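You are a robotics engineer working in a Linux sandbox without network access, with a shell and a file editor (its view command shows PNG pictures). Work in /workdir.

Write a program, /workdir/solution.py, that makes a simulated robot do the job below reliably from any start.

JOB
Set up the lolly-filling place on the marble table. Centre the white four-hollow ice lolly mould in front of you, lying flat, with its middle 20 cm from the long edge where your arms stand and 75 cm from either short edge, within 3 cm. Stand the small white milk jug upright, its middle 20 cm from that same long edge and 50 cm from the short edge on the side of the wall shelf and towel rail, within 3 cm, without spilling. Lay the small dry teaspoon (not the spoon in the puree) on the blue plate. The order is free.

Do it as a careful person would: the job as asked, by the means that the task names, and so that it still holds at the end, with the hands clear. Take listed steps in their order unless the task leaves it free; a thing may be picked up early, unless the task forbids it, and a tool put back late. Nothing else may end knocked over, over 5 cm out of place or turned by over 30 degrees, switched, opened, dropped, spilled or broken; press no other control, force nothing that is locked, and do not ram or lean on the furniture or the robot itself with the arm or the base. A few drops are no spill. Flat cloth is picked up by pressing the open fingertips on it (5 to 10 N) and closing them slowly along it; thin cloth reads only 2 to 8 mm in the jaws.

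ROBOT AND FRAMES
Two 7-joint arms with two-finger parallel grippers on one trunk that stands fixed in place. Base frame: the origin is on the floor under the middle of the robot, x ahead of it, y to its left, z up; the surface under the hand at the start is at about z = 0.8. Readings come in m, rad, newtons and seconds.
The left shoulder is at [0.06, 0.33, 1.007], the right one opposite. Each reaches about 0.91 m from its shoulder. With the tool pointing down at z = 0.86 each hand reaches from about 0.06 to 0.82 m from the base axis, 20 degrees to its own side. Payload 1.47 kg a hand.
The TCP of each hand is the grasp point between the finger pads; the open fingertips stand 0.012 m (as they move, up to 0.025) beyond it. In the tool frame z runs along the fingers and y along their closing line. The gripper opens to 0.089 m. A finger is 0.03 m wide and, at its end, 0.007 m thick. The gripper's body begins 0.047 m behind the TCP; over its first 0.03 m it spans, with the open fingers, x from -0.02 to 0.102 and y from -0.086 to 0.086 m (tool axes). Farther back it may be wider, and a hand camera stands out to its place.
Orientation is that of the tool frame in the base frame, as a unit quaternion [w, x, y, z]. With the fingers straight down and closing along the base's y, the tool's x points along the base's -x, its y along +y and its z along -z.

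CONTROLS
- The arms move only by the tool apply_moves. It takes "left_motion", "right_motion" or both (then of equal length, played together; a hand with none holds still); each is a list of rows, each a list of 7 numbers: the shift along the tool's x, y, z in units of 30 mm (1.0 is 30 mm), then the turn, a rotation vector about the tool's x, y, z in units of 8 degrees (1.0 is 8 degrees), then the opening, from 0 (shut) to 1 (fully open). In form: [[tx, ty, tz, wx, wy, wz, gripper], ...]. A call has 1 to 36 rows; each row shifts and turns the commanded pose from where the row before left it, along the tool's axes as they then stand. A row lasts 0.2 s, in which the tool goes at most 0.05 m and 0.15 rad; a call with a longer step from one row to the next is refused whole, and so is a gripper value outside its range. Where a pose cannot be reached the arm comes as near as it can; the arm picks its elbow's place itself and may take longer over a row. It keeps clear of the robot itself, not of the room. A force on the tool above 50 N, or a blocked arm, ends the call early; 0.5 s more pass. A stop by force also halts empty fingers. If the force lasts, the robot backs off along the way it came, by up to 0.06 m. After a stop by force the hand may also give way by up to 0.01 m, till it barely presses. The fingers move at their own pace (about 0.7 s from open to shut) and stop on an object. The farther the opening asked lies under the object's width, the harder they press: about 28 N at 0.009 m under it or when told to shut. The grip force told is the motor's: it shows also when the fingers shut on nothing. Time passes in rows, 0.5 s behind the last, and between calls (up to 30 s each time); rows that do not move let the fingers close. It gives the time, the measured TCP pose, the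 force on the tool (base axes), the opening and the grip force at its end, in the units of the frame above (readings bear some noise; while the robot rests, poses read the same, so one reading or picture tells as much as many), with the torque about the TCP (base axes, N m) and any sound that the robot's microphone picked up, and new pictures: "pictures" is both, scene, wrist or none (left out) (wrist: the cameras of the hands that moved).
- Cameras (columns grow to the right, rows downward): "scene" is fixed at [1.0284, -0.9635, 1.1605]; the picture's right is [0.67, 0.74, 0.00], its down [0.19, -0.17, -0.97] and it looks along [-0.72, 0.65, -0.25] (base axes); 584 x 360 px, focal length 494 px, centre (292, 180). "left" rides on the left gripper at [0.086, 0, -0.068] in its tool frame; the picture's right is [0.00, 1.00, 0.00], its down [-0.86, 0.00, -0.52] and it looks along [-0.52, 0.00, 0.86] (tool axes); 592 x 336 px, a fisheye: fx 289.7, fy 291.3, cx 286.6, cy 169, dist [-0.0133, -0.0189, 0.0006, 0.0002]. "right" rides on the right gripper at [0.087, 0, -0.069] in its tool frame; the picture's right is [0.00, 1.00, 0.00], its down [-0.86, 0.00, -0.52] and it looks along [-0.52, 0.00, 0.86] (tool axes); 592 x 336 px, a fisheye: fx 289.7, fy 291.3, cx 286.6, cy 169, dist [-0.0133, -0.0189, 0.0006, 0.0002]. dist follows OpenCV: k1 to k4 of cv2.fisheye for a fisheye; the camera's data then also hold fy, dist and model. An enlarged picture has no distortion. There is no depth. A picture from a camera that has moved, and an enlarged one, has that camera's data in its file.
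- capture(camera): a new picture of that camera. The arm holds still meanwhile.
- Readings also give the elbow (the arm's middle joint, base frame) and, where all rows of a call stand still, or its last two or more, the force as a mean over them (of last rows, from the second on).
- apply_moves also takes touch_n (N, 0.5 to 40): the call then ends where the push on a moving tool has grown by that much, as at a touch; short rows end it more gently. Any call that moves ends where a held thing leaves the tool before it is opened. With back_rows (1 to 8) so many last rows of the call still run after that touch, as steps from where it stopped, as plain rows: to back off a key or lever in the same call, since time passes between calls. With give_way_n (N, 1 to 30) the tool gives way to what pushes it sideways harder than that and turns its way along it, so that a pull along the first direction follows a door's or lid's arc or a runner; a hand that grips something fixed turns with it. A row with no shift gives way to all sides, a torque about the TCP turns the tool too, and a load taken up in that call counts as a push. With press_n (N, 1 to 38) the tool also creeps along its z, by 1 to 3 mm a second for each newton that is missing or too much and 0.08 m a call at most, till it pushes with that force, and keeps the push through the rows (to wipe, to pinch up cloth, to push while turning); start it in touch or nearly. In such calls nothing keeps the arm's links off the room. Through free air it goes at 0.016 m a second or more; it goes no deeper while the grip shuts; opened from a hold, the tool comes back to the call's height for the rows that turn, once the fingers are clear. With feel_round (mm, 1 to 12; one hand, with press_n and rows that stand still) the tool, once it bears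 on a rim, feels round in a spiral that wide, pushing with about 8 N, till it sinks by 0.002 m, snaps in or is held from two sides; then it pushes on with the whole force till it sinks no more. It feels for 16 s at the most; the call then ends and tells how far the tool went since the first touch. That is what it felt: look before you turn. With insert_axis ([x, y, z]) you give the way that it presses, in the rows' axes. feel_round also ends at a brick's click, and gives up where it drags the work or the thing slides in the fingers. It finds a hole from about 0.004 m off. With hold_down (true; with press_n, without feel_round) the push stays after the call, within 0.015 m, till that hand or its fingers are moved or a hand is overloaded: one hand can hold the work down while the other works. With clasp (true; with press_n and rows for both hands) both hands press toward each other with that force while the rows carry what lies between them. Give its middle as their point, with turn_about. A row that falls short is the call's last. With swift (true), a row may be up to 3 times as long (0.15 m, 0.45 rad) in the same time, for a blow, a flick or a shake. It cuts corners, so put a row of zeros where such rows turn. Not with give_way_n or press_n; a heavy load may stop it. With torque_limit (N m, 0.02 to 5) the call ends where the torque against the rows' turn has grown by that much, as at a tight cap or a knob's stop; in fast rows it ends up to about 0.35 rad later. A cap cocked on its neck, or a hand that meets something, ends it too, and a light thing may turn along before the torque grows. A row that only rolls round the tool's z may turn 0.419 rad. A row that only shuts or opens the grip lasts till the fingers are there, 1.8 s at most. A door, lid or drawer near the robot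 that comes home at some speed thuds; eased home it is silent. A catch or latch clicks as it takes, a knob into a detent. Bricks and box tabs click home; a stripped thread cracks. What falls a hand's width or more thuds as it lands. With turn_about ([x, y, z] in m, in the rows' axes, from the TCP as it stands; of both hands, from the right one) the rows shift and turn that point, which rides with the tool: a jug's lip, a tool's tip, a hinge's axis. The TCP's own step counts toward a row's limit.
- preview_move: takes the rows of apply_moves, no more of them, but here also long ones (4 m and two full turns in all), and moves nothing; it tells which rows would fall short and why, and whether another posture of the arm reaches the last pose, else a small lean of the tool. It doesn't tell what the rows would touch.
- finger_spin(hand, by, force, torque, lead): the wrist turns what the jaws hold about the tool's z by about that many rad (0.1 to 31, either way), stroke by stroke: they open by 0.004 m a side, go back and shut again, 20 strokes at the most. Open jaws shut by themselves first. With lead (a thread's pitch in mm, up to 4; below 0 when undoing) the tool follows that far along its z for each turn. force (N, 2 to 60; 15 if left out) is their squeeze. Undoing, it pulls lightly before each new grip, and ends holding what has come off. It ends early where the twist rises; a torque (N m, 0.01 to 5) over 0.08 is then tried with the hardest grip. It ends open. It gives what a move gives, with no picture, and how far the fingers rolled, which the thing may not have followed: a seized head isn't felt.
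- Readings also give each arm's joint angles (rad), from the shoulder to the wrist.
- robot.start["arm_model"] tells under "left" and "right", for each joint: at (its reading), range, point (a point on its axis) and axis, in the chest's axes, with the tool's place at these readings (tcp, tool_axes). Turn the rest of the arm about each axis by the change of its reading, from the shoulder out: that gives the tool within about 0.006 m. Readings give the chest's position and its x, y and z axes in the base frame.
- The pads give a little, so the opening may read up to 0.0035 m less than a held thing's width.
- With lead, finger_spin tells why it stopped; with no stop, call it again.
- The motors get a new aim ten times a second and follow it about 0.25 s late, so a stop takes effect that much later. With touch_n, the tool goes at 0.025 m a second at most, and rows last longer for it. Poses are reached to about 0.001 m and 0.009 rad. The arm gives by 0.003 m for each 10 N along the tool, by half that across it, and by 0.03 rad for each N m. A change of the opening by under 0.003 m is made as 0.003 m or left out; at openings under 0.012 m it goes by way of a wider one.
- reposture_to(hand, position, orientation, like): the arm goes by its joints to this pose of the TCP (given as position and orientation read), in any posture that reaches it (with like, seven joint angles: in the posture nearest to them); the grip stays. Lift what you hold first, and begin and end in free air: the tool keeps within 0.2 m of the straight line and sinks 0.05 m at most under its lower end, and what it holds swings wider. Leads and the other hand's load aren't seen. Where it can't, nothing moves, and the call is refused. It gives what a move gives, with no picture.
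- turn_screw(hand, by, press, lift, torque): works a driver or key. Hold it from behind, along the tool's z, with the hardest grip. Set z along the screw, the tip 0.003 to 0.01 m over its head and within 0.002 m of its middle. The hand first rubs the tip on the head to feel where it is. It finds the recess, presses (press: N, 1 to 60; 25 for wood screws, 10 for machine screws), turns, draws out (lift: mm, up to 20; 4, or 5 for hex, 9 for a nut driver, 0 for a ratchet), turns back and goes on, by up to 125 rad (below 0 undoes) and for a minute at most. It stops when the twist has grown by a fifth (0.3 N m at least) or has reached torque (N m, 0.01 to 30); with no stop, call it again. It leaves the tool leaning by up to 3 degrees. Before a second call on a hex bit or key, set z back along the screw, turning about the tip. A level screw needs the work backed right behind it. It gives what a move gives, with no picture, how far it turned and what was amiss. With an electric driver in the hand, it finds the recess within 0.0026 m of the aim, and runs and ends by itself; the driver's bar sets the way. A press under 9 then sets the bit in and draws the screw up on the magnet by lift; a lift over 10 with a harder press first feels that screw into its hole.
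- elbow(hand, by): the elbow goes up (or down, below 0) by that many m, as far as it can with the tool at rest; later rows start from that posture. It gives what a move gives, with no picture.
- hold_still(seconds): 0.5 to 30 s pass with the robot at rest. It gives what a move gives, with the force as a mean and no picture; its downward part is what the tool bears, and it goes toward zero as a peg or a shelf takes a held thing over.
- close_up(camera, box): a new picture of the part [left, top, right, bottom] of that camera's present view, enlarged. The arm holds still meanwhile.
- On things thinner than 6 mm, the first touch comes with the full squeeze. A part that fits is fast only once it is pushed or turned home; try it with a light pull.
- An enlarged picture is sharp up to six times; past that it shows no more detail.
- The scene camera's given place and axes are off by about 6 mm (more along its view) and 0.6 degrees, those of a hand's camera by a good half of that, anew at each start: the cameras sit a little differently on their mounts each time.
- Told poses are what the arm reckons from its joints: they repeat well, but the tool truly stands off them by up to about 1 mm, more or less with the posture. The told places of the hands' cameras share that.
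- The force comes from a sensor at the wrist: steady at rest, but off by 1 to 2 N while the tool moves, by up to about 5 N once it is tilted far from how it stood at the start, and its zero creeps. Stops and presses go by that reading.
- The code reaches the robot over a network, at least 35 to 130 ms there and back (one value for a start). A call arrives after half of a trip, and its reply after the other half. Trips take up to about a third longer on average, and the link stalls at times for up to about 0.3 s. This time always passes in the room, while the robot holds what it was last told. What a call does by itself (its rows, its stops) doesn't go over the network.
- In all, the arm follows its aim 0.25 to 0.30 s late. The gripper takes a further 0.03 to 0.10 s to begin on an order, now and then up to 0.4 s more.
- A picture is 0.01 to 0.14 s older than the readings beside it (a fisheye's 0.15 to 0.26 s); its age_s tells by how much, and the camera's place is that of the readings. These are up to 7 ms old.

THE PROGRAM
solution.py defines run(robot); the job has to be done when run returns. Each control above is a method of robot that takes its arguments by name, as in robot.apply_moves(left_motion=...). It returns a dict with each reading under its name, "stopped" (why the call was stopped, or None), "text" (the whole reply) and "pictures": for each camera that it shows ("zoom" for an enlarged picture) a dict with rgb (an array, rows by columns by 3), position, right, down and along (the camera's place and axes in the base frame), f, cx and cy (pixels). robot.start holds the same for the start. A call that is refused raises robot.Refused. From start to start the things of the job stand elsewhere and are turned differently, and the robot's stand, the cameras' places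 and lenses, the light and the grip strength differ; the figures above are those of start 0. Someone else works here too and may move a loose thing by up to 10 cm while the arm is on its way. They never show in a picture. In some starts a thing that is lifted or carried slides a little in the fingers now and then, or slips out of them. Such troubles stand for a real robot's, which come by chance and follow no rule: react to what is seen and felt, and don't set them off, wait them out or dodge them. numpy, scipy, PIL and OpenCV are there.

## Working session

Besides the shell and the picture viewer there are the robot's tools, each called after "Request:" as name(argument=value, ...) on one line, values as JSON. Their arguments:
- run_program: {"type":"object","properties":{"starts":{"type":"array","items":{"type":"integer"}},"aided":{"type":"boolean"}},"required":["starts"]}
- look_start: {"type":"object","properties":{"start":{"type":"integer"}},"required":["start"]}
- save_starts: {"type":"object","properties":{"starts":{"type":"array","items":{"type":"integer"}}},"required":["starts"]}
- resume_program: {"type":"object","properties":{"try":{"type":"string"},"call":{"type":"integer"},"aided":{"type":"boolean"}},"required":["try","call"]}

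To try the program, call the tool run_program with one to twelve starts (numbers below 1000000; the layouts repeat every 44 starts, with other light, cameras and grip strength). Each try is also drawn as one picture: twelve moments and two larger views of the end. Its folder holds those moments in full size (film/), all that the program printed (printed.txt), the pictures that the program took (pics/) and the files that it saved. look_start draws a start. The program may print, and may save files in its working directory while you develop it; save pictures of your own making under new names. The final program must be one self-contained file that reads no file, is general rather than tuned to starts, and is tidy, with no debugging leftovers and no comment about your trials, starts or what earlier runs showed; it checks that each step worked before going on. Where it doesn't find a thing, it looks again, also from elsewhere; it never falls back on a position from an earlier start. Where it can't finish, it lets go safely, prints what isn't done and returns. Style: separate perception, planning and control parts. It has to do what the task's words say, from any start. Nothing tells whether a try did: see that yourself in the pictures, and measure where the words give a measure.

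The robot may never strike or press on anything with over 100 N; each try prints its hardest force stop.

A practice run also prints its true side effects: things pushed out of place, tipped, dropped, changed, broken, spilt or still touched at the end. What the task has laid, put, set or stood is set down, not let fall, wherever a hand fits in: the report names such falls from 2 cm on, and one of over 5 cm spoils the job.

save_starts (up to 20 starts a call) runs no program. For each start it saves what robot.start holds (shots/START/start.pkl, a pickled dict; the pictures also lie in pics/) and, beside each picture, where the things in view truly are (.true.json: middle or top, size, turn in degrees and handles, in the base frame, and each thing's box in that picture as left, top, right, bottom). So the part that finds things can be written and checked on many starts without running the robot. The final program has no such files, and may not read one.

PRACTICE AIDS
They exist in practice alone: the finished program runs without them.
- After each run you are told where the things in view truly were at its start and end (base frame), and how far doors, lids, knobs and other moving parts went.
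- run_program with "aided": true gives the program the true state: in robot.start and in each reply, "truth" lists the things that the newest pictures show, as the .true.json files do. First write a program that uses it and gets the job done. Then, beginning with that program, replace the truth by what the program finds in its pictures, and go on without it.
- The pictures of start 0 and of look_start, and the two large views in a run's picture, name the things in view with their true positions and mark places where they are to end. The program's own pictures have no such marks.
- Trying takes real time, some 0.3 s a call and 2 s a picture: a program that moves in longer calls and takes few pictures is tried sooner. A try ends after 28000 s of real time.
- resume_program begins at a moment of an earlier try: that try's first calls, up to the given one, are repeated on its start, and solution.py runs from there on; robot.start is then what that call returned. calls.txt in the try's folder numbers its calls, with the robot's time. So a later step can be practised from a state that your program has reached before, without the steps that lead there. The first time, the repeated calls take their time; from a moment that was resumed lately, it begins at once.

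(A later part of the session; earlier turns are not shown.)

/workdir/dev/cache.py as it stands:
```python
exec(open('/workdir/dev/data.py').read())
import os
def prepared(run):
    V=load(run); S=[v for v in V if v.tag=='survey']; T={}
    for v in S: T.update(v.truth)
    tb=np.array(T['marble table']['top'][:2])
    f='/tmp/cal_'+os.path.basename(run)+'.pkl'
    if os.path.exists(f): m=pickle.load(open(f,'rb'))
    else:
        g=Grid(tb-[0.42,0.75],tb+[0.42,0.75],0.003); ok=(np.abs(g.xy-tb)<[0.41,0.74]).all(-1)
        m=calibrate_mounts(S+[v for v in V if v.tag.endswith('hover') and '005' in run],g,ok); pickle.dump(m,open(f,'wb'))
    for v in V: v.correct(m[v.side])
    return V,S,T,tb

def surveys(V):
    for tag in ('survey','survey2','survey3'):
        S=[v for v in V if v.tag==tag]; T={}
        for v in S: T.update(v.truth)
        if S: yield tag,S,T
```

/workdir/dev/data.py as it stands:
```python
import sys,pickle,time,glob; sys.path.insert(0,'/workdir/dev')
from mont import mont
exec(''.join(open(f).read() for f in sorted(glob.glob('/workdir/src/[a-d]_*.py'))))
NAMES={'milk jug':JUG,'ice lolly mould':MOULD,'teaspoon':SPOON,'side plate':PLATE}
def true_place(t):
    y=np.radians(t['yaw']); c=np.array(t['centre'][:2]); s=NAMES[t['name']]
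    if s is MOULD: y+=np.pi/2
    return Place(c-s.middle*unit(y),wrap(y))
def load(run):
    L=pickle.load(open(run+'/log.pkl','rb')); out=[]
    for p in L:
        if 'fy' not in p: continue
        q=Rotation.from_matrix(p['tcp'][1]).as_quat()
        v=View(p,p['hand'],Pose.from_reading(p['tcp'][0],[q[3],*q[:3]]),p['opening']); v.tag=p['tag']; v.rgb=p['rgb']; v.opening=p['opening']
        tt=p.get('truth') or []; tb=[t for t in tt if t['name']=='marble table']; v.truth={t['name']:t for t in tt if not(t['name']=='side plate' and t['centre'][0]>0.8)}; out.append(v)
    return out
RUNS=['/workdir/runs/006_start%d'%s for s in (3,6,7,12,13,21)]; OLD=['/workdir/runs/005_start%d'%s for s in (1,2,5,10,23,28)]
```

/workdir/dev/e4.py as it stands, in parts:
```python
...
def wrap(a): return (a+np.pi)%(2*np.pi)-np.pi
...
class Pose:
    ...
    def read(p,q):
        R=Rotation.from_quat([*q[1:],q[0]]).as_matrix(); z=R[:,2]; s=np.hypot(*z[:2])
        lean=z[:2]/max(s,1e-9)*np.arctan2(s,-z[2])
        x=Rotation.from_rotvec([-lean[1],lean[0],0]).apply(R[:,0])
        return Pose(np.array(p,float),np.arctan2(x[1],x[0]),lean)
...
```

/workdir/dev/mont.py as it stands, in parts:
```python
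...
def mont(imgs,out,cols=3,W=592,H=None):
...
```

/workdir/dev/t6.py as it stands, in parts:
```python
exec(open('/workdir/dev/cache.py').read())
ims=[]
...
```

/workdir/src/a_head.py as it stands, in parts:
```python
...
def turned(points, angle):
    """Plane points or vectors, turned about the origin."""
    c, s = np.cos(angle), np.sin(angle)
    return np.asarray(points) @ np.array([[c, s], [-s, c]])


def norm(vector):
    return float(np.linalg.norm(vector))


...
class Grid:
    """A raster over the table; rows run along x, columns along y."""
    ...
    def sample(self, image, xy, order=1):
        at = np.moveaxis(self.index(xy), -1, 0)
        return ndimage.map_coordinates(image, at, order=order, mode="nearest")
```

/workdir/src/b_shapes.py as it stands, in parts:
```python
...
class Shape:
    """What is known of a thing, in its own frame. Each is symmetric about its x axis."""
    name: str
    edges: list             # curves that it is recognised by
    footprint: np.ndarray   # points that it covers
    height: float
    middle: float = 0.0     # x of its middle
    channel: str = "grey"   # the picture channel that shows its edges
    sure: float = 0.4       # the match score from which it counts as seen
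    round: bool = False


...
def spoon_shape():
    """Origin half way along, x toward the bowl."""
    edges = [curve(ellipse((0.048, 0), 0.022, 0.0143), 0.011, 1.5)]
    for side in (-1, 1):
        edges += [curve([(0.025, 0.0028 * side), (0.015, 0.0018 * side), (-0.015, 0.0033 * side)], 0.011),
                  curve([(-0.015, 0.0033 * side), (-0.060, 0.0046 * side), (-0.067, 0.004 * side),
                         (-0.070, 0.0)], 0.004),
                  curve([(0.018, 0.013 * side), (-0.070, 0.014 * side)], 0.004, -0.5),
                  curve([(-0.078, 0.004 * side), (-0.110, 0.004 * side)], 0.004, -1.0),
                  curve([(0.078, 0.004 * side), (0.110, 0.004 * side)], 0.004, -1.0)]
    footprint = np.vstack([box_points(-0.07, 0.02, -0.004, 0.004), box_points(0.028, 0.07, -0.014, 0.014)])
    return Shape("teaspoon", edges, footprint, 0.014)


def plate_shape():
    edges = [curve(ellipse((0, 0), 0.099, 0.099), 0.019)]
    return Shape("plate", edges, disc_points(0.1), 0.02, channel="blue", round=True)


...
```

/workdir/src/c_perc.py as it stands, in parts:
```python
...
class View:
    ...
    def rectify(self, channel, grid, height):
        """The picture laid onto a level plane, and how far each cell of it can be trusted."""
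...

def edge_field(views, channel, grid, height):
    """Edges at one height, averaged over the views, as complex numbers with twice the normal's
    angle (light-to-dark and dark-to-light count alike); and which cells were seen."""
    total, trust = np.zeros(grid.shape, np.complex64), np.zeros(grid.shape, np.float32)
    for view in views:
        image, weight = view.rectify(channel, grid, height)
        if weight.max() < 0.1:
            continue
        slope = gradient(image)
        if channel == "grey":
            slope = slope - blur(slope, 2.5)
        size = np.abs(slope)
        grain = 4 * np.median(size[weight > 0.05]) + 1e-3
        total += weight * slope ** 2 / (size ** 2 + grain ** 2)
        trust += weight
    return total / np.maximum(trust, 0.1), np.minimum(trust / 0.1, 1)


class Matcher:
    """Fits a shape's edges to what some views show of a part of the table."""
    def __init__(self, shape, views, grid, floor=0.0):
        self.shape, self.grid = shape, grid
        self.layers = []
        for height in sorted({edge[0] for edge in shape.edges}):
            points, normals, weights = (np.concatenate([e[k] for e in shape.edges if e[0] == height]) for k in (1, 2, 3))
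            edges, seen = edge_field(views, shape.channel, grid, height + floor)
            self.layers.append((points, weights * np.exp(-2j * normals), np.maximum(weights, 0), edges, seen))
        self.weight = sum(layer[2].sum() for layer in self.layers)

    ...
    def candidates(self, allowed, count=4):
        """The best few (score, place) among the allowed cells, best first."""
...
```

View /workdir/v.png

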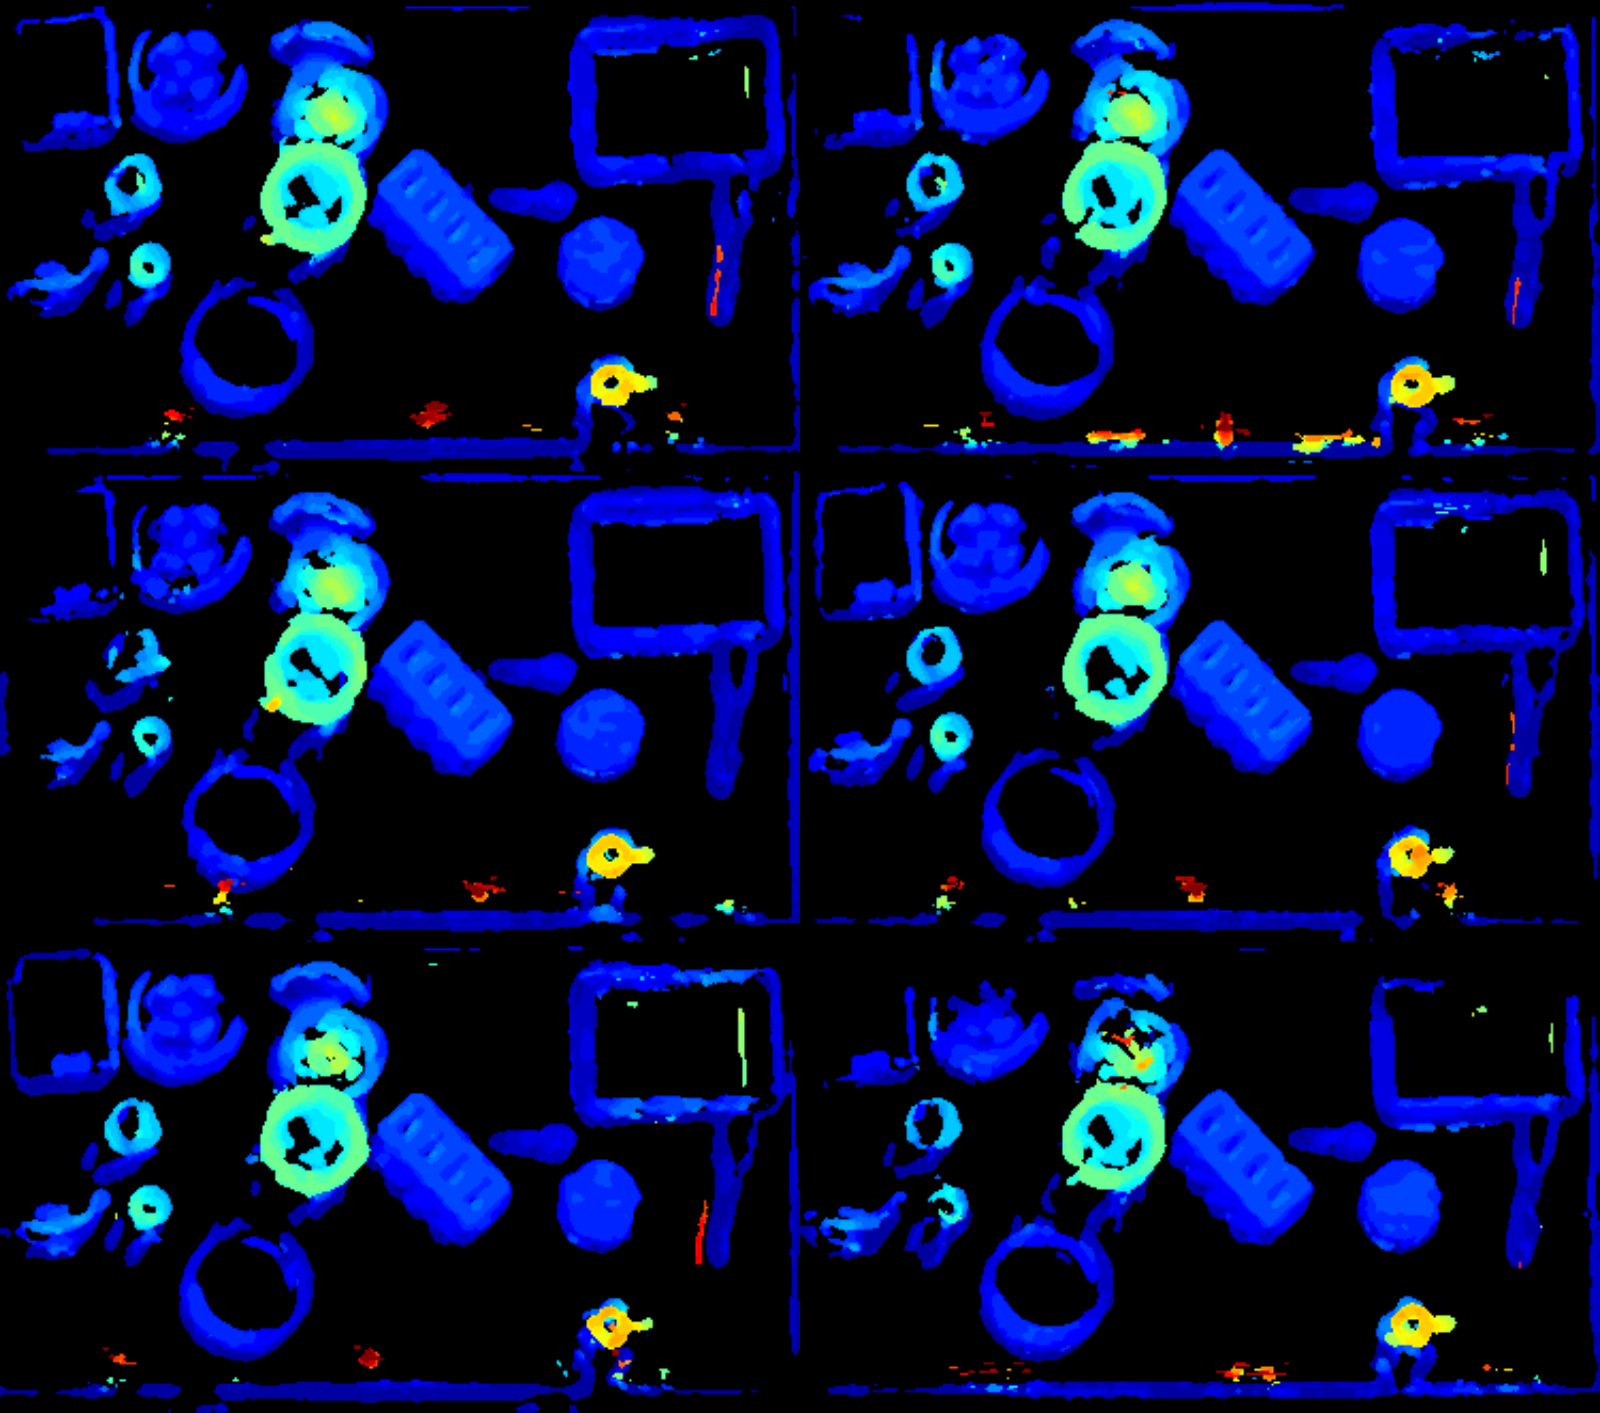

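```bash
cd /workdir; cat > dev/t7.py <<'E'
exec(open('/workdir/dev/cache.py').read())
ims=[]
for run in RUNS:
    V,S,T,tb=prepared(run)
    for tag,S,T in surveys(V):
        if tag=='survey': continue
        t=T['teaspoon']; tp=true_place(t); print(run[-2:],tag,t['centre'],t['yaw'],t['tilt'],t['foot_top_z'])
        g=Grid(tp.xy-0.13,tp.xy+0.13,0.002)
        if tag=='survey3' or t['tilt']>3:
            for ch in ('grey','blue'):
                e,_=edge_field(S,ch,g,0.012); ims.append((np.abs(e)*255).astype(np.uint8))
                for fl in (0,0.006,0.012):
                    C=Matcher(replace(SPOON,channel=ch),S,g,fl).candidates(np.abs(g.xy-tp.xy).max(-1)<0.06,3)
                    print('   ',ch,fl,[(round(c[0],2),np.round((c[1].xy-tp.xy)*1000).tolist(),round(np.degrees(wrap(c[1].yaw-tp.yaw)))) for c in C])
    ims+=[v.rgb[:,130:466] for v in V if v.tag=='after'][-1:]
mont(ims,'v.png',6,260)
E
python3 dev/t7.py
```

```text
t3 survey2 [0.598, -0.01, 0.807] -99.0 0 [0.8, 0.814]
t3 survey3 [0.364, 0.343, 0.815] -99.0 13 [0.802, 0.829]
    grey 0 [(np.float64(0.45), [-0.0, 1.0], 0), (np.float64(0.45), [0.0, 1.0], -1), (np.float64(0.26), [-64.0, 53.0], 159)]
    grey 0.006 [(np.float64(0.49), [1.0, 2.0], 2), (np.float64(0.25), [-57.0, 55.0], 156), (np.float64(0.21), [6.0, -25.0], 15)]
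    grey 0.012 [(np.float64(0.45), [2.0, 0.0], 2), (np.float64(0.45), [2.0, 1.0], 2), (np.float64(0.27), [-72.0, 36.0], -24)]
    blue 0 [(np.float64(0.86), [-1.0, 1.0], 1), (np.float64(0.86), [-1.0, 1.0], 1), (np.float64(0.42), [-2.0, -8.0], -157)]
    blue 0.006 [(np.float64(0.92), [-0.0, 1.0], 2), (np.float64(0.92), [-0.0, 1.0], 2), (np.float64(0.44), [-1.0, -10.0], -156)]
    blue 0.012 [(np.float64(0.9), [1.0, 0.0], 2), (np.float64(0.9), [1.0, 0.0], 2), (np.float64(0.39), [-54.0, 57.0], -44)]
t6 survey2 [0.69, -0.103, 0.807] -90.0 0 [0.8, 0.814]
t6 survey3 [0.701, -0.103, 0.807] -98.0 13 [0.797, 0.818]
    grey 0 [(np.float64(0.58), [-0.0, -0.0], -1), (np.float64(0.58), [-0.0, -0.0], -1), (np.float64(0.28), [3.0, 14.0], -166)]
    grey 0.006 [(np.float64(0.47), [-2.0, -2.0], -2), (np.float64(0.47), [-2.0, -1.0], -1), (np.float64(0.27), [3.0, 18.0], -166)]
    grey 0.012 [(np.float64(0.4), [-2.0, 0.0], -1), (np.float64(0.4), [-2.0, 0.0], -1), (np.float64(0.24), [1.0, 26.0], -174)]
    blue 0 [(np.float64(0.57), [-1.0, 1.0], 1), (np.float64(0.33), [1.0, 9.0], -172), (np.float64(0.3), [7.0, -24.0], 14)]
    blue 0.006 [(np.float64(0.5), [-2.0, -0.0], 1), (np.float64(0.33), [-1.0, 12.0], -172), (np.float64(0.29), [3.0, -8.0], -173)]
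    blue 0.012 [(np.float64(0.37), [-4.0, -3.0], 2), (np.float64(0.37), [-4.0, -3.0], 2), (np.float64(0.24), [1.0, -12.0], -174)]
t7 survey2 [0.609, 0.095, 0.807] -24.0 0 [0.8, 0.814]
t7 survey3 [0.38, 0.444, 0.814] -13.0 2 [0.805, 0.824]
    grey 0 [(np.float64(0.43), [-3.0, -1.0], 0), (np.float64(0.36), [-14.0, 3.0], 2), (np.float64(0.29), [-5.0, -2.0], 173)]
    grey 0.006 [(np.float64(0.45), [-3.0, -1.0], 1), (np.float64(0.26), [3.0, -12.0], -12), (np.float64(0.25), [-24.0, -1.0], -166)]
    grey 0.012 [(np.float64(0.42), [-4.0, -6.0], 0), (np.float64(0.28), [-60.0, 65.0], -134), (np.float64(0.26), [5.0, 9.0], 10)]
    blue 0 [(np.float64(0.86), [-2.0, -1.0], 0), (np.float64(0.86), [-2.0, -1.0], 0), (np.float64(0.86), [-2.0, -1.0], 0)]
    blue 0.006 [(np.float64(0.91), [-1.0, -2.0], 0), (np.float64(0.91), [-1.0, -2.0], 0), (np.float64(0.91), [-1.0, -2.0], 0)]
    blue 0.012 [(np.float64(0.79), [-2.0, -5.0], 1), (np.float64(0.79), [-2.0, -5.0], 1), (np.float64(0.41), [3.0, 10.0], -177)]
12 survey2 [0.635, -0.164, 0.807] -102.0 5 [0.799, 0.815]
    grey 0 [(np.float64(0.64), [0.0, 1.0], -1), (np.float64(0.64), [0.0, 1.0], -1), (np.float64(0.24), [8.0, 37.0], -180)]
    grey 0.006 [(np.float64(0.57), [-1.0, 1.0], -1), (np.float64(0.57), [-1.0, 1.0], -1), (np.float64(0.57), [-1.0, 1.0], -1)]
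    grey 0.012 [(np.float64(0.47), [-1.0, 4.0], -1), (np.float64(0.47), [-1.0, 4.0], -1), (np.float64(0.38), [-3.0, -1.0], -6)]
    blue 0 [(np.float64(0.54), [0.0, 1.0], 0), (np.float64(0.23), [-19.0, 3.0], 22), (np.float64(0.23), [-40.0, -3.0], 39)]
    blue 0.006 [(np.float64(0.47), [-1.0, 2.0], 0), (np.float64(0.26), [3.0, -6.0], -167), (np.float64(0.26), [-0.0, 15.0], -9)]
    blue 0.012 [(np.float64(0.37), [-1.0, 3.0], -1), (np.float64(0.37), [-1.0, 3.0], -1), (np.float64(0.25), [1.0, -6.0], -166)]
12 survey3 [0.645, -0.167, 0.807] -110.0 13 [0.797, 0.818]
    grey 0 [(np.float64(0.53), [-0.0, 0.0], 0), (np.float64(0.3), [4.0, -2.0], 9), (np.float64(0.29), [0.0, -14.0], 6)]
    grey 0.006 [(np.float64(0.48), [-1.0, 0.0], -1), (np.float64(0.48), [-0.0, 0.0], -1), (np.float64(0.27), [6.0, 20.0], -173)]
    grey 0.012 [(np.float64(0.41), [-1.0, 5.0], -1), (np.float64(0.41), [-3.0, -2.0], 0), (np.float64(0.27), [-1.0, 3.0], -168)]
    blue 0 [(np.float64(0.46), [-0.0, 0.0], 1), (np.float64(0.44), [5.0, -1.0], -6), (np.float64(0.31), [4.0, -9.0], -170)]
    blue 0.006 [(np.float64(0.39), [1.0, 0.0], -3), (np.float64(0.3), [1.0, -8.0], -168), (np.float64(0.24), [12.0, 25.0], 178)]
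    blue 0.012 [(np.float64(0.33), [1.0, 1.0], -3), (np.float64(0.27), [-1.0, -6.0], -166), (np.float64(0.25), [12.0, 27.0], 178)]
13 survey2 [0.577, -0.022, 0.819] -71.0 19 [0.792, 0.845]
    grey 0 [(np.float64(0.29), [3.0, 5.0], -2), (np.float64(0.24), [-47.0, -33.0], -45), (np.float64(0.19), [-32.0, -20.0], -19)]
    grey 0.006 [(np.float64(0.3), [0.0, 2.0], 1), (np.float64(0.29), [-49.0, -35.0], -46), (np.float64(0.24), [-43.0, -9.0], 164)]
    grey 0.012 [(np.float64(0.33), [-50.0, -38.0], -47), (np.float64(0.31), [0.0, 4.0], 0), (np.float64(0.28), [-43.0, -8.0], 165)]
    blue 0 [(np.float64(0.35), [-1.0, 4.0], 2), (np.float64(0.26), [-47.0, -31.0], -42), (np.float64(0.21), [-43.0, -12.0], 162)]
    blue 0.006 [(np.float64(0.32), [0.0, 4.0], 0), (np.float64(0.29), [-49.0, -35.0], -45), (np.float64(0.26), [-43.0, -9.0], 163)]
    blue 0.012 [(np.float64(0.33), [-50.0, -37.0], -46), (np.float64(0.29), [-37.0, 22.0], -48), (np.float64(0.28), [-44.0, -8.0], 164)]
13 survey3 [0.353, 0.231, 0.815] -130.0 3 [0.805, 0.825]
    grey 0 [(np.float64(0.33), [-59.0, 55.0], -163), (np.float64(0.31), [0.0, 2.0], -2), (np.float64(0.19), [-30.0, 17.0], 26)]
    grey 0.006 [(np.float64(0.37), [1.0, 1.0], -2), (np.float64(0.33), [-56.0, 61.0], -164), (np.float64(0.19), [-21.0, 11.0], 24)]
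    grey 0.012 [(np.float64(0.39), [3.0, 1.0], -1), (np.float64(0.33), [-57.0, 55.0], -158), (np.float64(0.2), [-22.0, 12.0], 26)]
    blue 0 [(np.float64(0.77), [-1.0, 3.0], -1), (np.float64(0.77), [-1.0, 3.0], 0), (np.float64(0.34), [-56.0, 60.0], 0)]
    blue 0.006 [(np.float64(0.86), [-1.0, 2.0], -1), (np.float64(0.86), [-1.0, 2.0], -1), (np.float64(0.86), [-1.0, 2.0], -1)]
    blue 0.012 [(np.float64(0.84), [1.0, 3.0], 0), (np.float64(0.84), [1.0, 3.0], 0), (np.float64(0.84), [1.0, 3.0], 0)]
21 survey2 [0.691, 0.04, 0.807] -73.0 13 [0.797, 0.818]
    grey 0 [(np.float64(0.47), [1.0, 2.0], 0), (np.float64(0.44), [3.0, 2.0], -3), (np.float64(0.23), [-10.0, 39.0], 180)]
    grey 0.006 [(np.float64(0.38), [0.0, 0.0], -1), (np.float64(0.29), [-11.0, 41.0], -180), (np.float64(0.27), [6.0, -14.0], -1)]
    grey 0.012 [(np.float64(0.3), [-13.0, 46.0], -180), (np.float64(0.3), [2.0, -5.0], -4), (np.float64(0.28), [-62.0, 64.0], 102)]
    blue 0 [(np.float64(0.47), [0.0, 1.0], 1), (np.float64(0.22), [-8.0, 46.0], 172), (np.float64(0.21), [-25.0, 66.0], -175)]
    blue 0.006 [(np.float64(0.36), [-0.0, 1.0], 1), (np.float64(0.26), [-9.0, 41.0], 176), (np.float64(0.24), [-30.0, 70.0], -170)]
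    blue 0.012 [(np.float64(0.29), [-63.0, 66.0], 99), (np.float64(0.27), [1.0, -3.0], -4), (np.float64(0.26), [-9.0, 43.0], 175)]
21 survey3 [0.636, 0.12, 0.829] -73.0 22 [0.796, 0.863]
    grey 0 [(np.float64(0.28), [3.0, 6.0], -4), (np.float64(0.18), [46.0, 62.0], 170), (np.float64(0.17), [53.0, 9.0], -8)]
    grey 0.006 [(np.float64(0.29), [0.0, 2.0], -4), (np.float64(0.22), [47.0, 60.0], 179), (np.float64(0.2), [26.0, -10.0], -110)]
    grey 0.012 [(np.float64(0.27), [1.0, 1.0], -6), (np.float64(0.25), [42.0, 62.0], 173), (np.float64(0.25), [27.0, -11.0], -108)]
    blue 0 [(np.float64(0.35), [-1.0, 5.0], -1), (np.float64(0.22), [-13.0, -1.0], 15), (np.float64(0.22), [19.0, 6.0], -23)]
    blue 0.006 [(np.float64(0.35), [-1.0, 4.0], -1), (np.float64(0.22), [18.0, 1.0], -23), (np.float64(0.09), [49.0, 64.0], -28)]
    blue 0.012 [(np.float64(0.32), [-1.0, 3.0], -1), (np.float64(0.2), [46.0, -4.0], 141), (np.float64(0.14), [45.0, 63.0], -25)]
```

View /workdir/v.png

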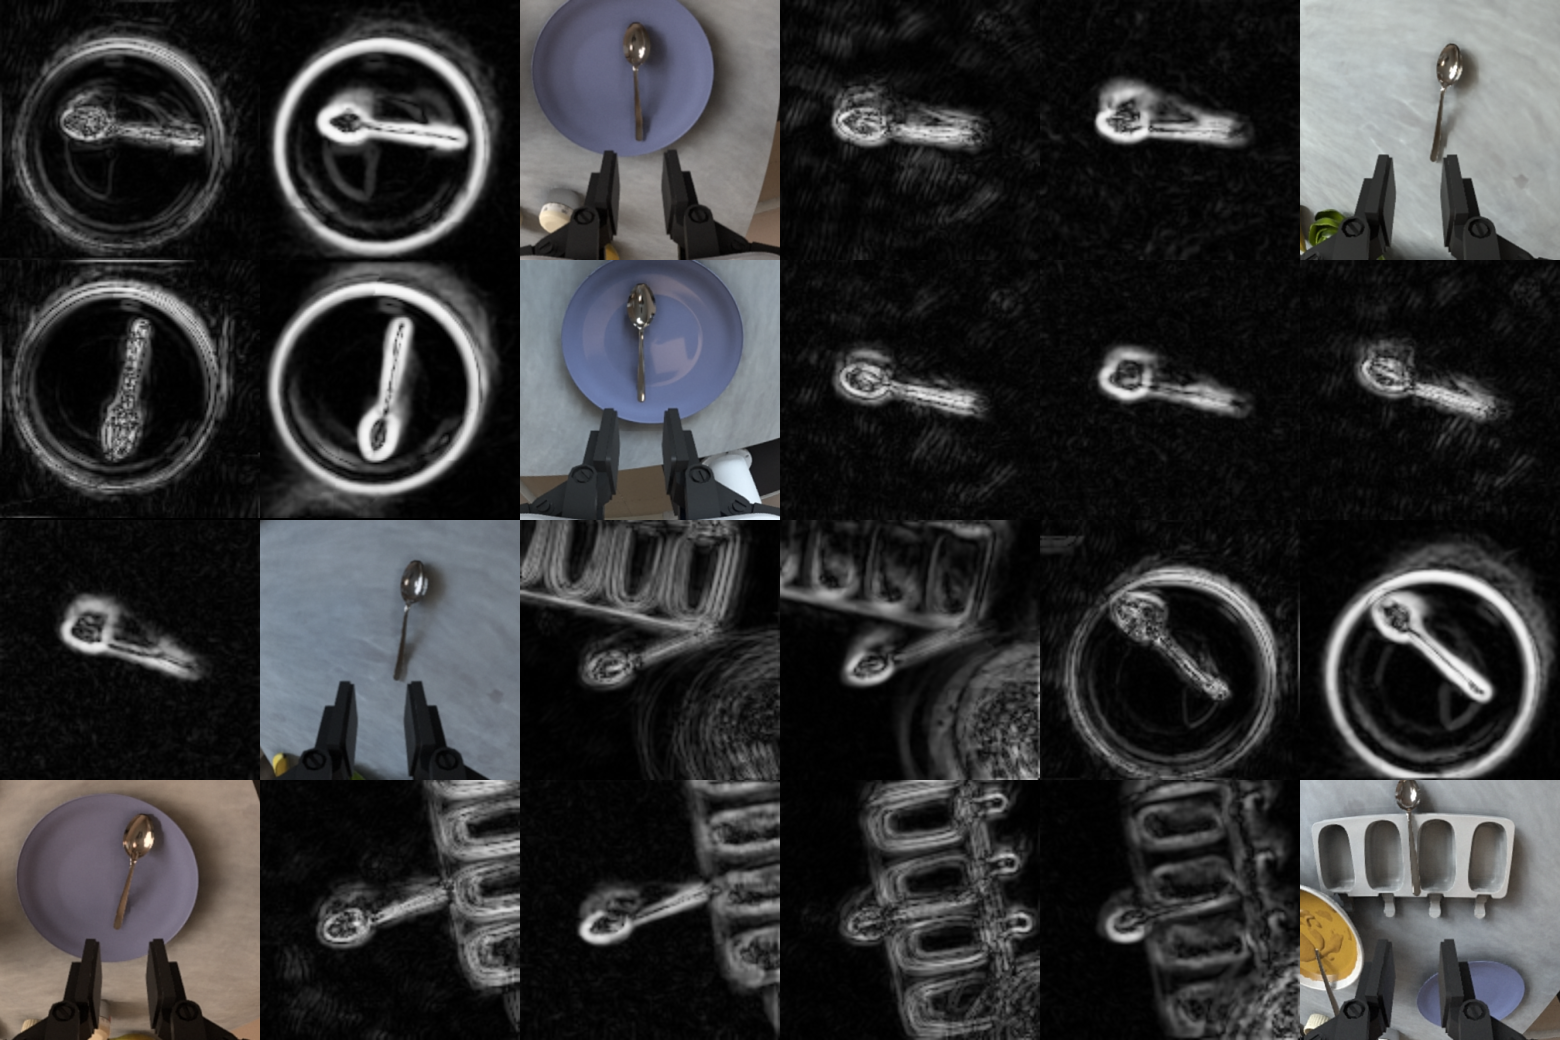

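```bash
cd /workdir; python3 - <<'E'
import re
p='src/b_shapes.py'; s=open(p).read()
s=s.replace('''    channel: str = "grey"   # the picture channel that shows its edges
''','''    channels: tuple = ("grey",)   # the picture channels that show its edges
''').replace('return Shape("teaspoon", edges, footprint, 0.014)','return Shape("teaspoon", edges, footprint, 0.014, channels=("grey", "blue"))').replace('channel="blue"','channels=("blue",)')
open(p,'w').write(s)
p='src/c_perc.py'; s=open(p).read()
s=s.replace('def edge_field(views, channel, grid, height):','def edge_field(views, channels, grid, height):').replace('''    for view in views:
        image, weight = view.rectify(channel, grid, height)
        if weight.max() < 0.1:''','''    for view, channel in itertools.product(views, channels):
        image, weight = view.rectify(channel, grid, height)
        if weight.max() < 0.1:''').replace('shape.channel,','shape.channels,')
s=s.replace('mode="nearest"','mode="constant"')
open(p,'w').write(s)
p='src/a_head.py'; s=open(p).read()
s=s.replace('order=order, mode="nearest")','order=order)')
open(p,'w').write(s)
E
cat > dev/t8.py <<'E'
exec(open('/workdir/dev/cache.py').read())
np.set_printoptions(suppress=True)
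for run in (RUNS if sys.argv[1]=='a' else OLD):
    V,S,T,tb=prepared(run)
    for v in V:
        for n,s in NAMES.items():
            if not (v.tag.startswith(n) or v.tag.startswith(n.split()[-1].replace('teaspoon','spoon'))) or n not in v.truth: continue
            tp=true_place(v.truth[n]); t=time.time(); fl=v.truth[n]['foot_top_z'][0]-0.8 if 'held' in v.tag else 0
            g=Grid(tp.xy-0.25,tp.xy+0.25,0.002)
            C=Matcher(s,[v],g,fl).candidates(np.linalg.norm(g.xy-tp.xy,axis=-1)<0.13,3)
            isg=lambda c: norm(c[1].xy-tp.xy)<0.012 and abs(wrap(c[1].yaw-tp.yaw))<0.3
            good=[c for c in C if isg(c)]; bad=[c for c in C if not isg(c)]+[(0,tp)]
            print(s.name,v.tag.split()[-1],run[-2:],(f"{good[0][0]:.2f} {np.round(turned(good[0][1].xy-tp.xy,-tp.yaw)*1000)} {np.degrees(wrap(good[0][1].yaw-tp.yaw)):.0f}" if good else 'MISS'),f" vs {bad[0][0]:.2f} {np.round(turned(bad[0][1].xy-tp.xy,-tp.yaw),3)} {np.degrees(wrap(bad[0][1].yaw-tp.yaw)):.0f}",f"{time.time()-t:.1f}s",flush=True)
E
export OMP_NUM_THREADS=1; (python3 dev/t8.py a > /tmp/a.txt &  python3 dev/t8.py b > /tmp/b.txt; wait); cat /tmp/a.txt /tmp/b.txt | sort -k1,2
```

```text
jug at 10 0.37 [ 0. -0.] 3  vs 0.29 [ 0.018 -0.109] -134 0.3s
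jug at 12 0.46 [-2. -2.] 2  vs 0.35 [-0.003 -0.06 ] -9 0.3s
jug at 13 0.42 [-3.  2.] 2  vs 0.29 [0.04  0.113] 138 0.3s
jug at 21 MISS  vs 0.32 [-0.06  -0.073] -46 0.3s
jug at 23 MISS  vs 0.40 [-0.087 -0.076] 8 0.3s
jug at 28 0.47 [-6. -1.] 1  vs 0.24 [ 0.048 -0.078] -125 0.3s
jug at t1 0.37 [-3. -0.] 3  vs 0.28 [ 0.052 -0.078] -137 0.3s
jug at t2 MISS  vs 0.33 [-0.065 -0.073] -45 0.3s
jug at t3 0.43 [-0. -0.] 2  vs 0.31 [ 0.046 -0.075] -132 0.3s
jug at t5 MISS  vs 0.36 [-0.027 -0.074] -42 0.3s
jug at t6 0.47 [-3. -3.] 1  vs 0.35 [ 0.01  -0.077] 6 0.3s
jug at t7 MISS  vs 0.37 [-0.029 -0.071] -43 0.3s
jug held 10 0.36 [-1.  2.] 1  vs 0.33 [ 0.04  -0.105] -178 0.3s
jug held 12 0.38 [ 1. -2.] 0  vs 0.35 [0.037 0.109] 166 0.3s
jug held 13 0.38 [-4.  3.] 1  vs 0.37 [ 0.082 -0.092] -147 0.3s
jug held 21 MISS  vs 0.31 [-0.043  0.12 ] -29 0.3s
jug held 23 MISS  vs 0.37 [ 0.021 -0.105] 172 0.3s
jug held 28 0.30 [-5. -2.] 2  vs 0.27 [0.019 0.043] -105 0.3s
jug held t1 MISS  vs 0.31 [ 0.041 -0.098] 180 0.3s
jug held t2 MISS  vs 0.35 [-0.063 -0.092] 1 0.3s
jug held t3 0.35 [-0.  0.] 0  vs 0.31 [ 0.063 -0.106] -155 0.3s
jug held t5 MISS  vs 0.30 [-0.026 -0.098] -37 0.3s
jug held t6 0.36 [1. 0.] -2  vs 0.40 [-0.    -0.052] 86 0.3s
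jug held t7 MISS  vs 0.31 [ 0.003 -0.085] -119 0.3s
jug hover 10 0.71 [-0.  2.] -0  vs 0.40 [ 0.019 -0.   ] 1 0.3s
jug hover 12 0.64 [-0. -2.] 2  vs 0.50 [-0.064 -0.114] 14 0.3s
jug hover 13 0.73 [-1.  2.] 3  vs 0.42 [-0.033 -0.129] -157 0.3s
jug hover 21 0.64 [5. 0.] 2  vs 0.34 [ 0.07  -0.109] -170 0.3s
jug hover 23 0.62 [2. 3.] 1  vs 0.38 [ 0.055 -0.113] 169 0.3s
jug hover 28 0.73 [-1. -2.] 2  vs 0.43 [-0.027 -0.125] -178 0.3s
jug hover t1 0.70 [-2.  3.] 1  vs 0.39 [0.018 0.002] 3 0.3s
jug hover t2 0.62 [2. 2.] -2  vs 0.38 [ 0.074 -0.106] -169 0.3s
jug hover t3 0.73 [0. 1.] 1  vs 0.47 [ 0.025 -0.129] -144 0.3s
jug hover t5 0.60 [2. 0.] 3  vs 0.48 [ 0.069 -0.11 ] 170 0.3s
jug hover t6 0.75 [ 0. -1.] 1  vs 0.41 [ 0.02  -0.002] 3 0.3s
jug hover t7 0.65 [0. 2.] 2  vs 0.50 [ 0.065 -0.105] 173 0.3s
jug near 12 0.57 [ 0. -1.] 2  vs 0.47 [-0.034 -0.087] 1 0.3s
jug near 13 0.67 [0. 2.] 2  vs 0.44 [-0.008 -0.107] 26 0.3s
jug near 21 0.49 [7. 1.] 1  vs 0.35 [-0.075 -0.101] 11 0.3s
jug near t3 0.66 [2. 1.] 1  vs 0.48 [ 0.036 -0.104] -140 0.3s
jug near t6 0.63 [ 1. -2.] 2  vs 0.47 [ 0.037 -0.124] -133 0.3s
jug near t7 0.50 [1. 2.] 2  vs 0.48 [ 0.037 -0.081] 180 0.3s
mould at 12 0.41 [ 1. -0.] -0  vs 0.28 [0.001 0.06 ] -0 0.2s
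mould at 13 0.17 [2. 0.] 0  vs 0.16 [ 0.002 -0.059] -1 0.2s
mould at 21 0.25 [-1.  4.] -2  vs 0.20 [0.    0.063] -3 0.2s
mould at t3 0.40 [ 7. -0.] 0  vs 0.31 [ 0.007 -0.061] -0 0.2s
mould at t6 0.36 [ 8. -2.] 0  vs 0.26 [ 0.008 -0.063] -0 0.2s
mould at t7 0.46 [ 8. -1.] 0  vs 0.33 [ 0.008 -0.062] -0 0.3s
mould held 10 0.49 [6. 0.] 0  vs 0.35 [0.005 0.06 ] 2 0.2s
mould held 12 0.31 [-0. -2.] 1  vs 0.23 [ 0.    -0.061] -0 0.2s
mould held 23 0.31 [4. 4.] -0  vs 0.24 [-0.006 -0.062] 1 0.2s
mould held 28 0.32 [8. 3.] -0  vs 0.23 [0.009 0.063] -0 0.2s
mould held t1 0.44 [2. 0.] -0  vs 0.31 [ 0.002 -0.06 ] -0 0.2s
mould held t2 0.38 [4. 4.] 0  vs 0.28 [0.004 0.064] 0 0.3s
mould held t3 0.37 [-1. -3.] 0  vs 0.28 [-0.001 -0.064] 0 0.3s
mould held t5 0.36 [10.  2.] 1  vs 0.24 [ 0.01  -0.062] 0 0.3s
mould held t6 0.40 [ 1. -4.] -1  vs 0.28 [ 0.007 -0.064] -2 0.2s
mould held t7 0.44 [ 8. -3.] 0  vs 0.29 [ 0.009 -0.063] 0 0.2s
mould hover 10 0.64 [3. 0.] 0  vs 0.49 [ 0.004 -0.06 ] 0 0.3s
mould hover 12 0.58 [ 1. -0.] -0  vs 0.42 [ 0.003 -0.061] -1 0.2s
mould hover 13 0.57 [5. 3.] -0  vs 0.45 [ 0.005 -0.057] -0 0.2s
mould hover 21 0.65 [2. 1.] -0  vs 0.51 [ 0.001 -0.059] -0 0.2s
mould hover 23 0.61 [2. 1.] -1  vs 0.44 [ 0.001 -0.059] -1 0.3s
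mould hover 23 0.61 [2. 3.] 0  vs 0.47 [ 0.002 -0.058] -0 0.2s
mould hover 28 0.56 [3. 0.] -1  vs 0.44 [ 0.003 -0.059] -1 0.2s
mould hover t1 0.69 [2. 1.] -0  vs 0.53 [ 0.001 -0.059] -0 0.2s
mould hover t2 0.65 [1. 0.] -0  vs 0.50 [ 0.001 -0.06 ] -0 0.3s
mould hover t3 0.63 [1. 0.] -0  vs 0.47 [ 0.001 -0.06 ] -0 0.2s
mould hover t5 0.61 [2. 2.] 0  vs 0.46 [ 0.002 -0.058] -0 0.3s
mould hover t6 0.63 [ 3. -2.] -0  vs 0.47 [ 0.002 -0.062] -1 0.2s
mould hover t7 0.64 [ 2. -1.] -0  vs 0.47 [ 0.002 -0.061] -0 0.2s
mould near 12 0.49 [ 0. -0.] -0  vs 0.33 [0.001 0.06 ] -1 0.2s
mould near 13 MISS  vs 0.47 [0.062 0.053] 3 0.2s
mould near 21 MISS  vs 0.49 [ 0.046 -0.019] 0 0.2s
mould near t3 0.53 [5. 0.] 0  vs 0.35 [ 0.003 -0.06 ] -1 0.3s
mould near t6 0.50 [ 6. -2.] -0  vs 0.34 [ 0.005 -0.063] -1 0.2s
mould near t7 0.55 [ 7. -1.] -0  vs 0.36 [ 0.004 -0.061] -2 0.2s
teaspoon at 12 0.60 [-0. -2.] -1  vs 0.34 [-0.032  0.005] 12 0.2s
teaspoon at 13 0.77 [ 3. -1.] 1  vs 0.36 [-0.046  0.001] 177 0.2s
teaspoon at 21 0.59 [ 4. -0.] 2  vs 0.48 [-0.043  0.001] -178 0.2s
teaspoon at t3 0.72 [-0.  2.] 1  vs 0.42 [-0.048  0.001] 175 0.3s
teaspoon at t6 0.46 [-2. -1.] 2  vs 0.45 [ 0.094 -0.001] 179 0.3s
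teaspoon at t7 0.69 [-1.  1.] 1  vs 0.41 [-0.047  0.001] 178 0.2s
teaspoon held 10 MISS  vs 0.47 [0.008 0.077] -113 0.2s
teaspoon held 13 0.42 [-4.  1.] -1  vs 0.38 [ 0.049 -0.049] 22 0.2s
teaspoon held 13 MISS  vs 0.41 [-0.058  0.069] -158 0.2s
teaspoon held 21 MISS  vs 0.48 [-0.074  0.021] 102 0.2s
teaspoon held 23 0.41 [-2. -1.] 3  vs 0.36 [ 0.011 -0.124] 16 0.2s
teaspoon held 23 MISS  vs 0.40 [-0.05  -0.101] 180 0.2s
teaspoon held 28 0.41 [-1. -1.] 4  vs 0.38 [0.095 0.004] -177 0.2s
teaspoon held 28 MISS  vs 0.42 [-0.064  0.108] -79 0.2s
teaspoon held t1 0.35 [-6. -3.] 6  vs 0.33 [0.095 0.003] -177 0.2s
teaspoon held t1 0.41 [-1. -4.] 3  vs 0.37 [ 0.028 -0.132] -172 0.3s
teaspoon held t2 0.40 [-0. -4.] 3  vs 0.37 [ 0.096 -0.   ] -179 0.3s
teaspoon held t2 MISS  vs 0.46 [-0.024 -0.123] -22 0.2s
teaspoon held t3 0.44 [-2. -2.] 0  vs 0.41 [ 0.094 -0.   ] -178 0.3s
teaspoon held t3 MISS  vs 0.32 [ 0.042 -0.108] 167 0.3s
teaspoon held t5 0.29 [-3. -1.] -0  vs 0.33 [-0.015 -0.128] 166 0.3s
teaspoon held t5 0.41 [-3. -1.] 1  vs 0.36 [ 0.01  -0.129] 16 0.2s
teaspoon held t7 0.45 [-2. -5.] 4  vs 0.41 [ 0.094 -0.   ] -178 0.3s
teaspoon held t7 MISS  vs 0.26 [-0.097  0.001] -180 0.2s
teaspoon hover 10 0.54 [-2. -2.] -1  vs 0.52 [-0.09   0.088] 166 0.2s
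teaspoon hover 10 0.57 [-1. -3.] -1  vs 0.55 [-0.085  0.088] 169 0.2s
teaspoon hover 10 0.68 [ 0. -3.] 1  vs 0.53 [-0.07   0.099] -84 0.2s
teaspoon hover 10 0.72 [ 1. -0.] 1  vs 0.41 [-0.044  0.002] 177 0.2s
teaspoon hover 12 0.68 [-2. -1.] 0  vs 0.37 [-0.061 -0.   ] 178 0.2s
teaspoon hover 12 0.73 [2. 2.] -1  vs 0.38 [0.091 0.023] -145 0.3s
teaspoon hover 13 0.67 [-6.  1.] 1  vs 0.45 [-0.021  0.   ] 2 0.2s
teaspoon hover 13 0.72 [-2. -1.] 0  vs 0.43 [-0.056  0.003] 176 0.2s
teaspoon hover 21 0.70 [-3.  1.] 1  vs 0.37 [0.087 0.023] -148 0.2s
teaspoon hover 21 0.71 [ 2. -1.] 0  vs 0.33 [-0.043  0.   ] 177 0.2s
teaspoon hover 23 0.72 [-2.  1.] 0  vs 0.42 [-0.06   0.004] 177 0.2s
teaspoon hover 23 0.73 [-1.  2.] 0  vs 0.36 [-0.038  0.004] 176 0.2s
teaspoon hover 28 0.69 [-1.  3.] 1  vs 0.47 [-0.073  0.11 ] -83 0.2s
teaspoon hover 28 0.76 [-2.  0.] 0  vs 0.39 [-0.059  0.005] 175 0.2s
teaspoon hover t1 0.69 [-2. -0.] -0  vs 0.45 [0.09  0.016] -152 0.2s
teaspoon hover t1 0.71 [-1. -0.] 1  vs 0.39 [-0.051  0.003] 177 0.2s
teaspoon hover t1 0.71 [-2. -2.] -1  vs 0.37 [-0.04   0.001] 175 0.2s
teaspoon hover t2 0.68 [-2. -1.] -1  vs 0.41 [ 0.018 -0.004] -5 0.2s
teaspoon hover t2 0.69 [-2. -1.] 0  vs 0.35 [0.087 0.021] -144 0.3s
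teaspoon hover t2 0.71 [-2. -0.] -0  vs 0.36 [0.091 0.015] -156 0.3s
teaspoon hover t2 0.73 [-1.  0.] 0  vs 0.38 [-0.046  0.001] 178 0.2s
teaspoon hover t3 0.72 [-2.  0.] 1  vs 0.40 [0.089 0.019] -148 0.2s
teaspoon hover t3 0.74 [-1.  2.] 1  vs 0.40 [-0.05   0.005] 177 0.3s
teaspoon hover t5 0.70 [-2. -0.] 1  vs 0.39 [-0.053  0.001] 178 0.2s
teaspoon hover t5 0.72 [-2.  1.] 0  vs 0.34 [0.087 0.023] -145 0.3s
teaspoon hover t6 0.75 [ 0. -0.] 0  vs 0.45 [-0.047 -0.002] -176 0.2s
teaspoon hover t6 0.77 [1. 2.] 0  vs 0.38 [0.091 0.021] -148 0.3s
teaspoon hover t7 0.72 [-1.  1.] 1  vs 0.37 [-0.046  0.002] 177 0.3s
teaspoon hover t7 0.74 [-1. -2.] 1  vs 0.58 [-0.016 -0.002] 1 0.2s
teaspoon near 12 0.74 [-0. -1.] 0  vs 0.41 [-0.038  0.003] 11 0.2s
teaspoon near 12 0.75 [2. 1.] -0  vs 0.42 [-0.034  0.007] 179 0.2s
teaspoon near 13 0.51 [-6. -3.] 4  vs 0.49 [-0.047  0.   ] 4 0.2s
teaspoon near 13 0.85 [ 1. -0.] 0  vs 0.47 [-0.049 -0.003] -175 0.2s
teaspoon near 21 0.63 [-2.  1.] 1  vs 0.35 [-0.038  0.   ] 17 0.3s
teaspoon near 21 0.82 [ 4. -1.] 0  vs 0.41 [-0.027  0.005] 13 0.2s
teaspoon near t3 0.67 [-2. -1.] -0  vs 0.43 [-0.029  0.004] 170 0.2s
teaspoon near t3 0.82 [-0.  2.] 1  vs 0.50 [-0.048  0.003] 178 0.3s
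teaspoon near t6 0.74 [1. 1.] 0  vs 0.52 [-0.037  0.004] 178 0.2s
teaspoon near t6 MISS  vs 0.57 [0.012 0.002] -1 0.2s
teaspoon near t7 0.76 [-1. -2.] 0  vs 0.46 [-0.034 -0.001] -179 0.2s
teaspoon near t7 0.79 [-1.  0.] 1  vs 0.51 [0.014 0.004] 7 0.2s
```

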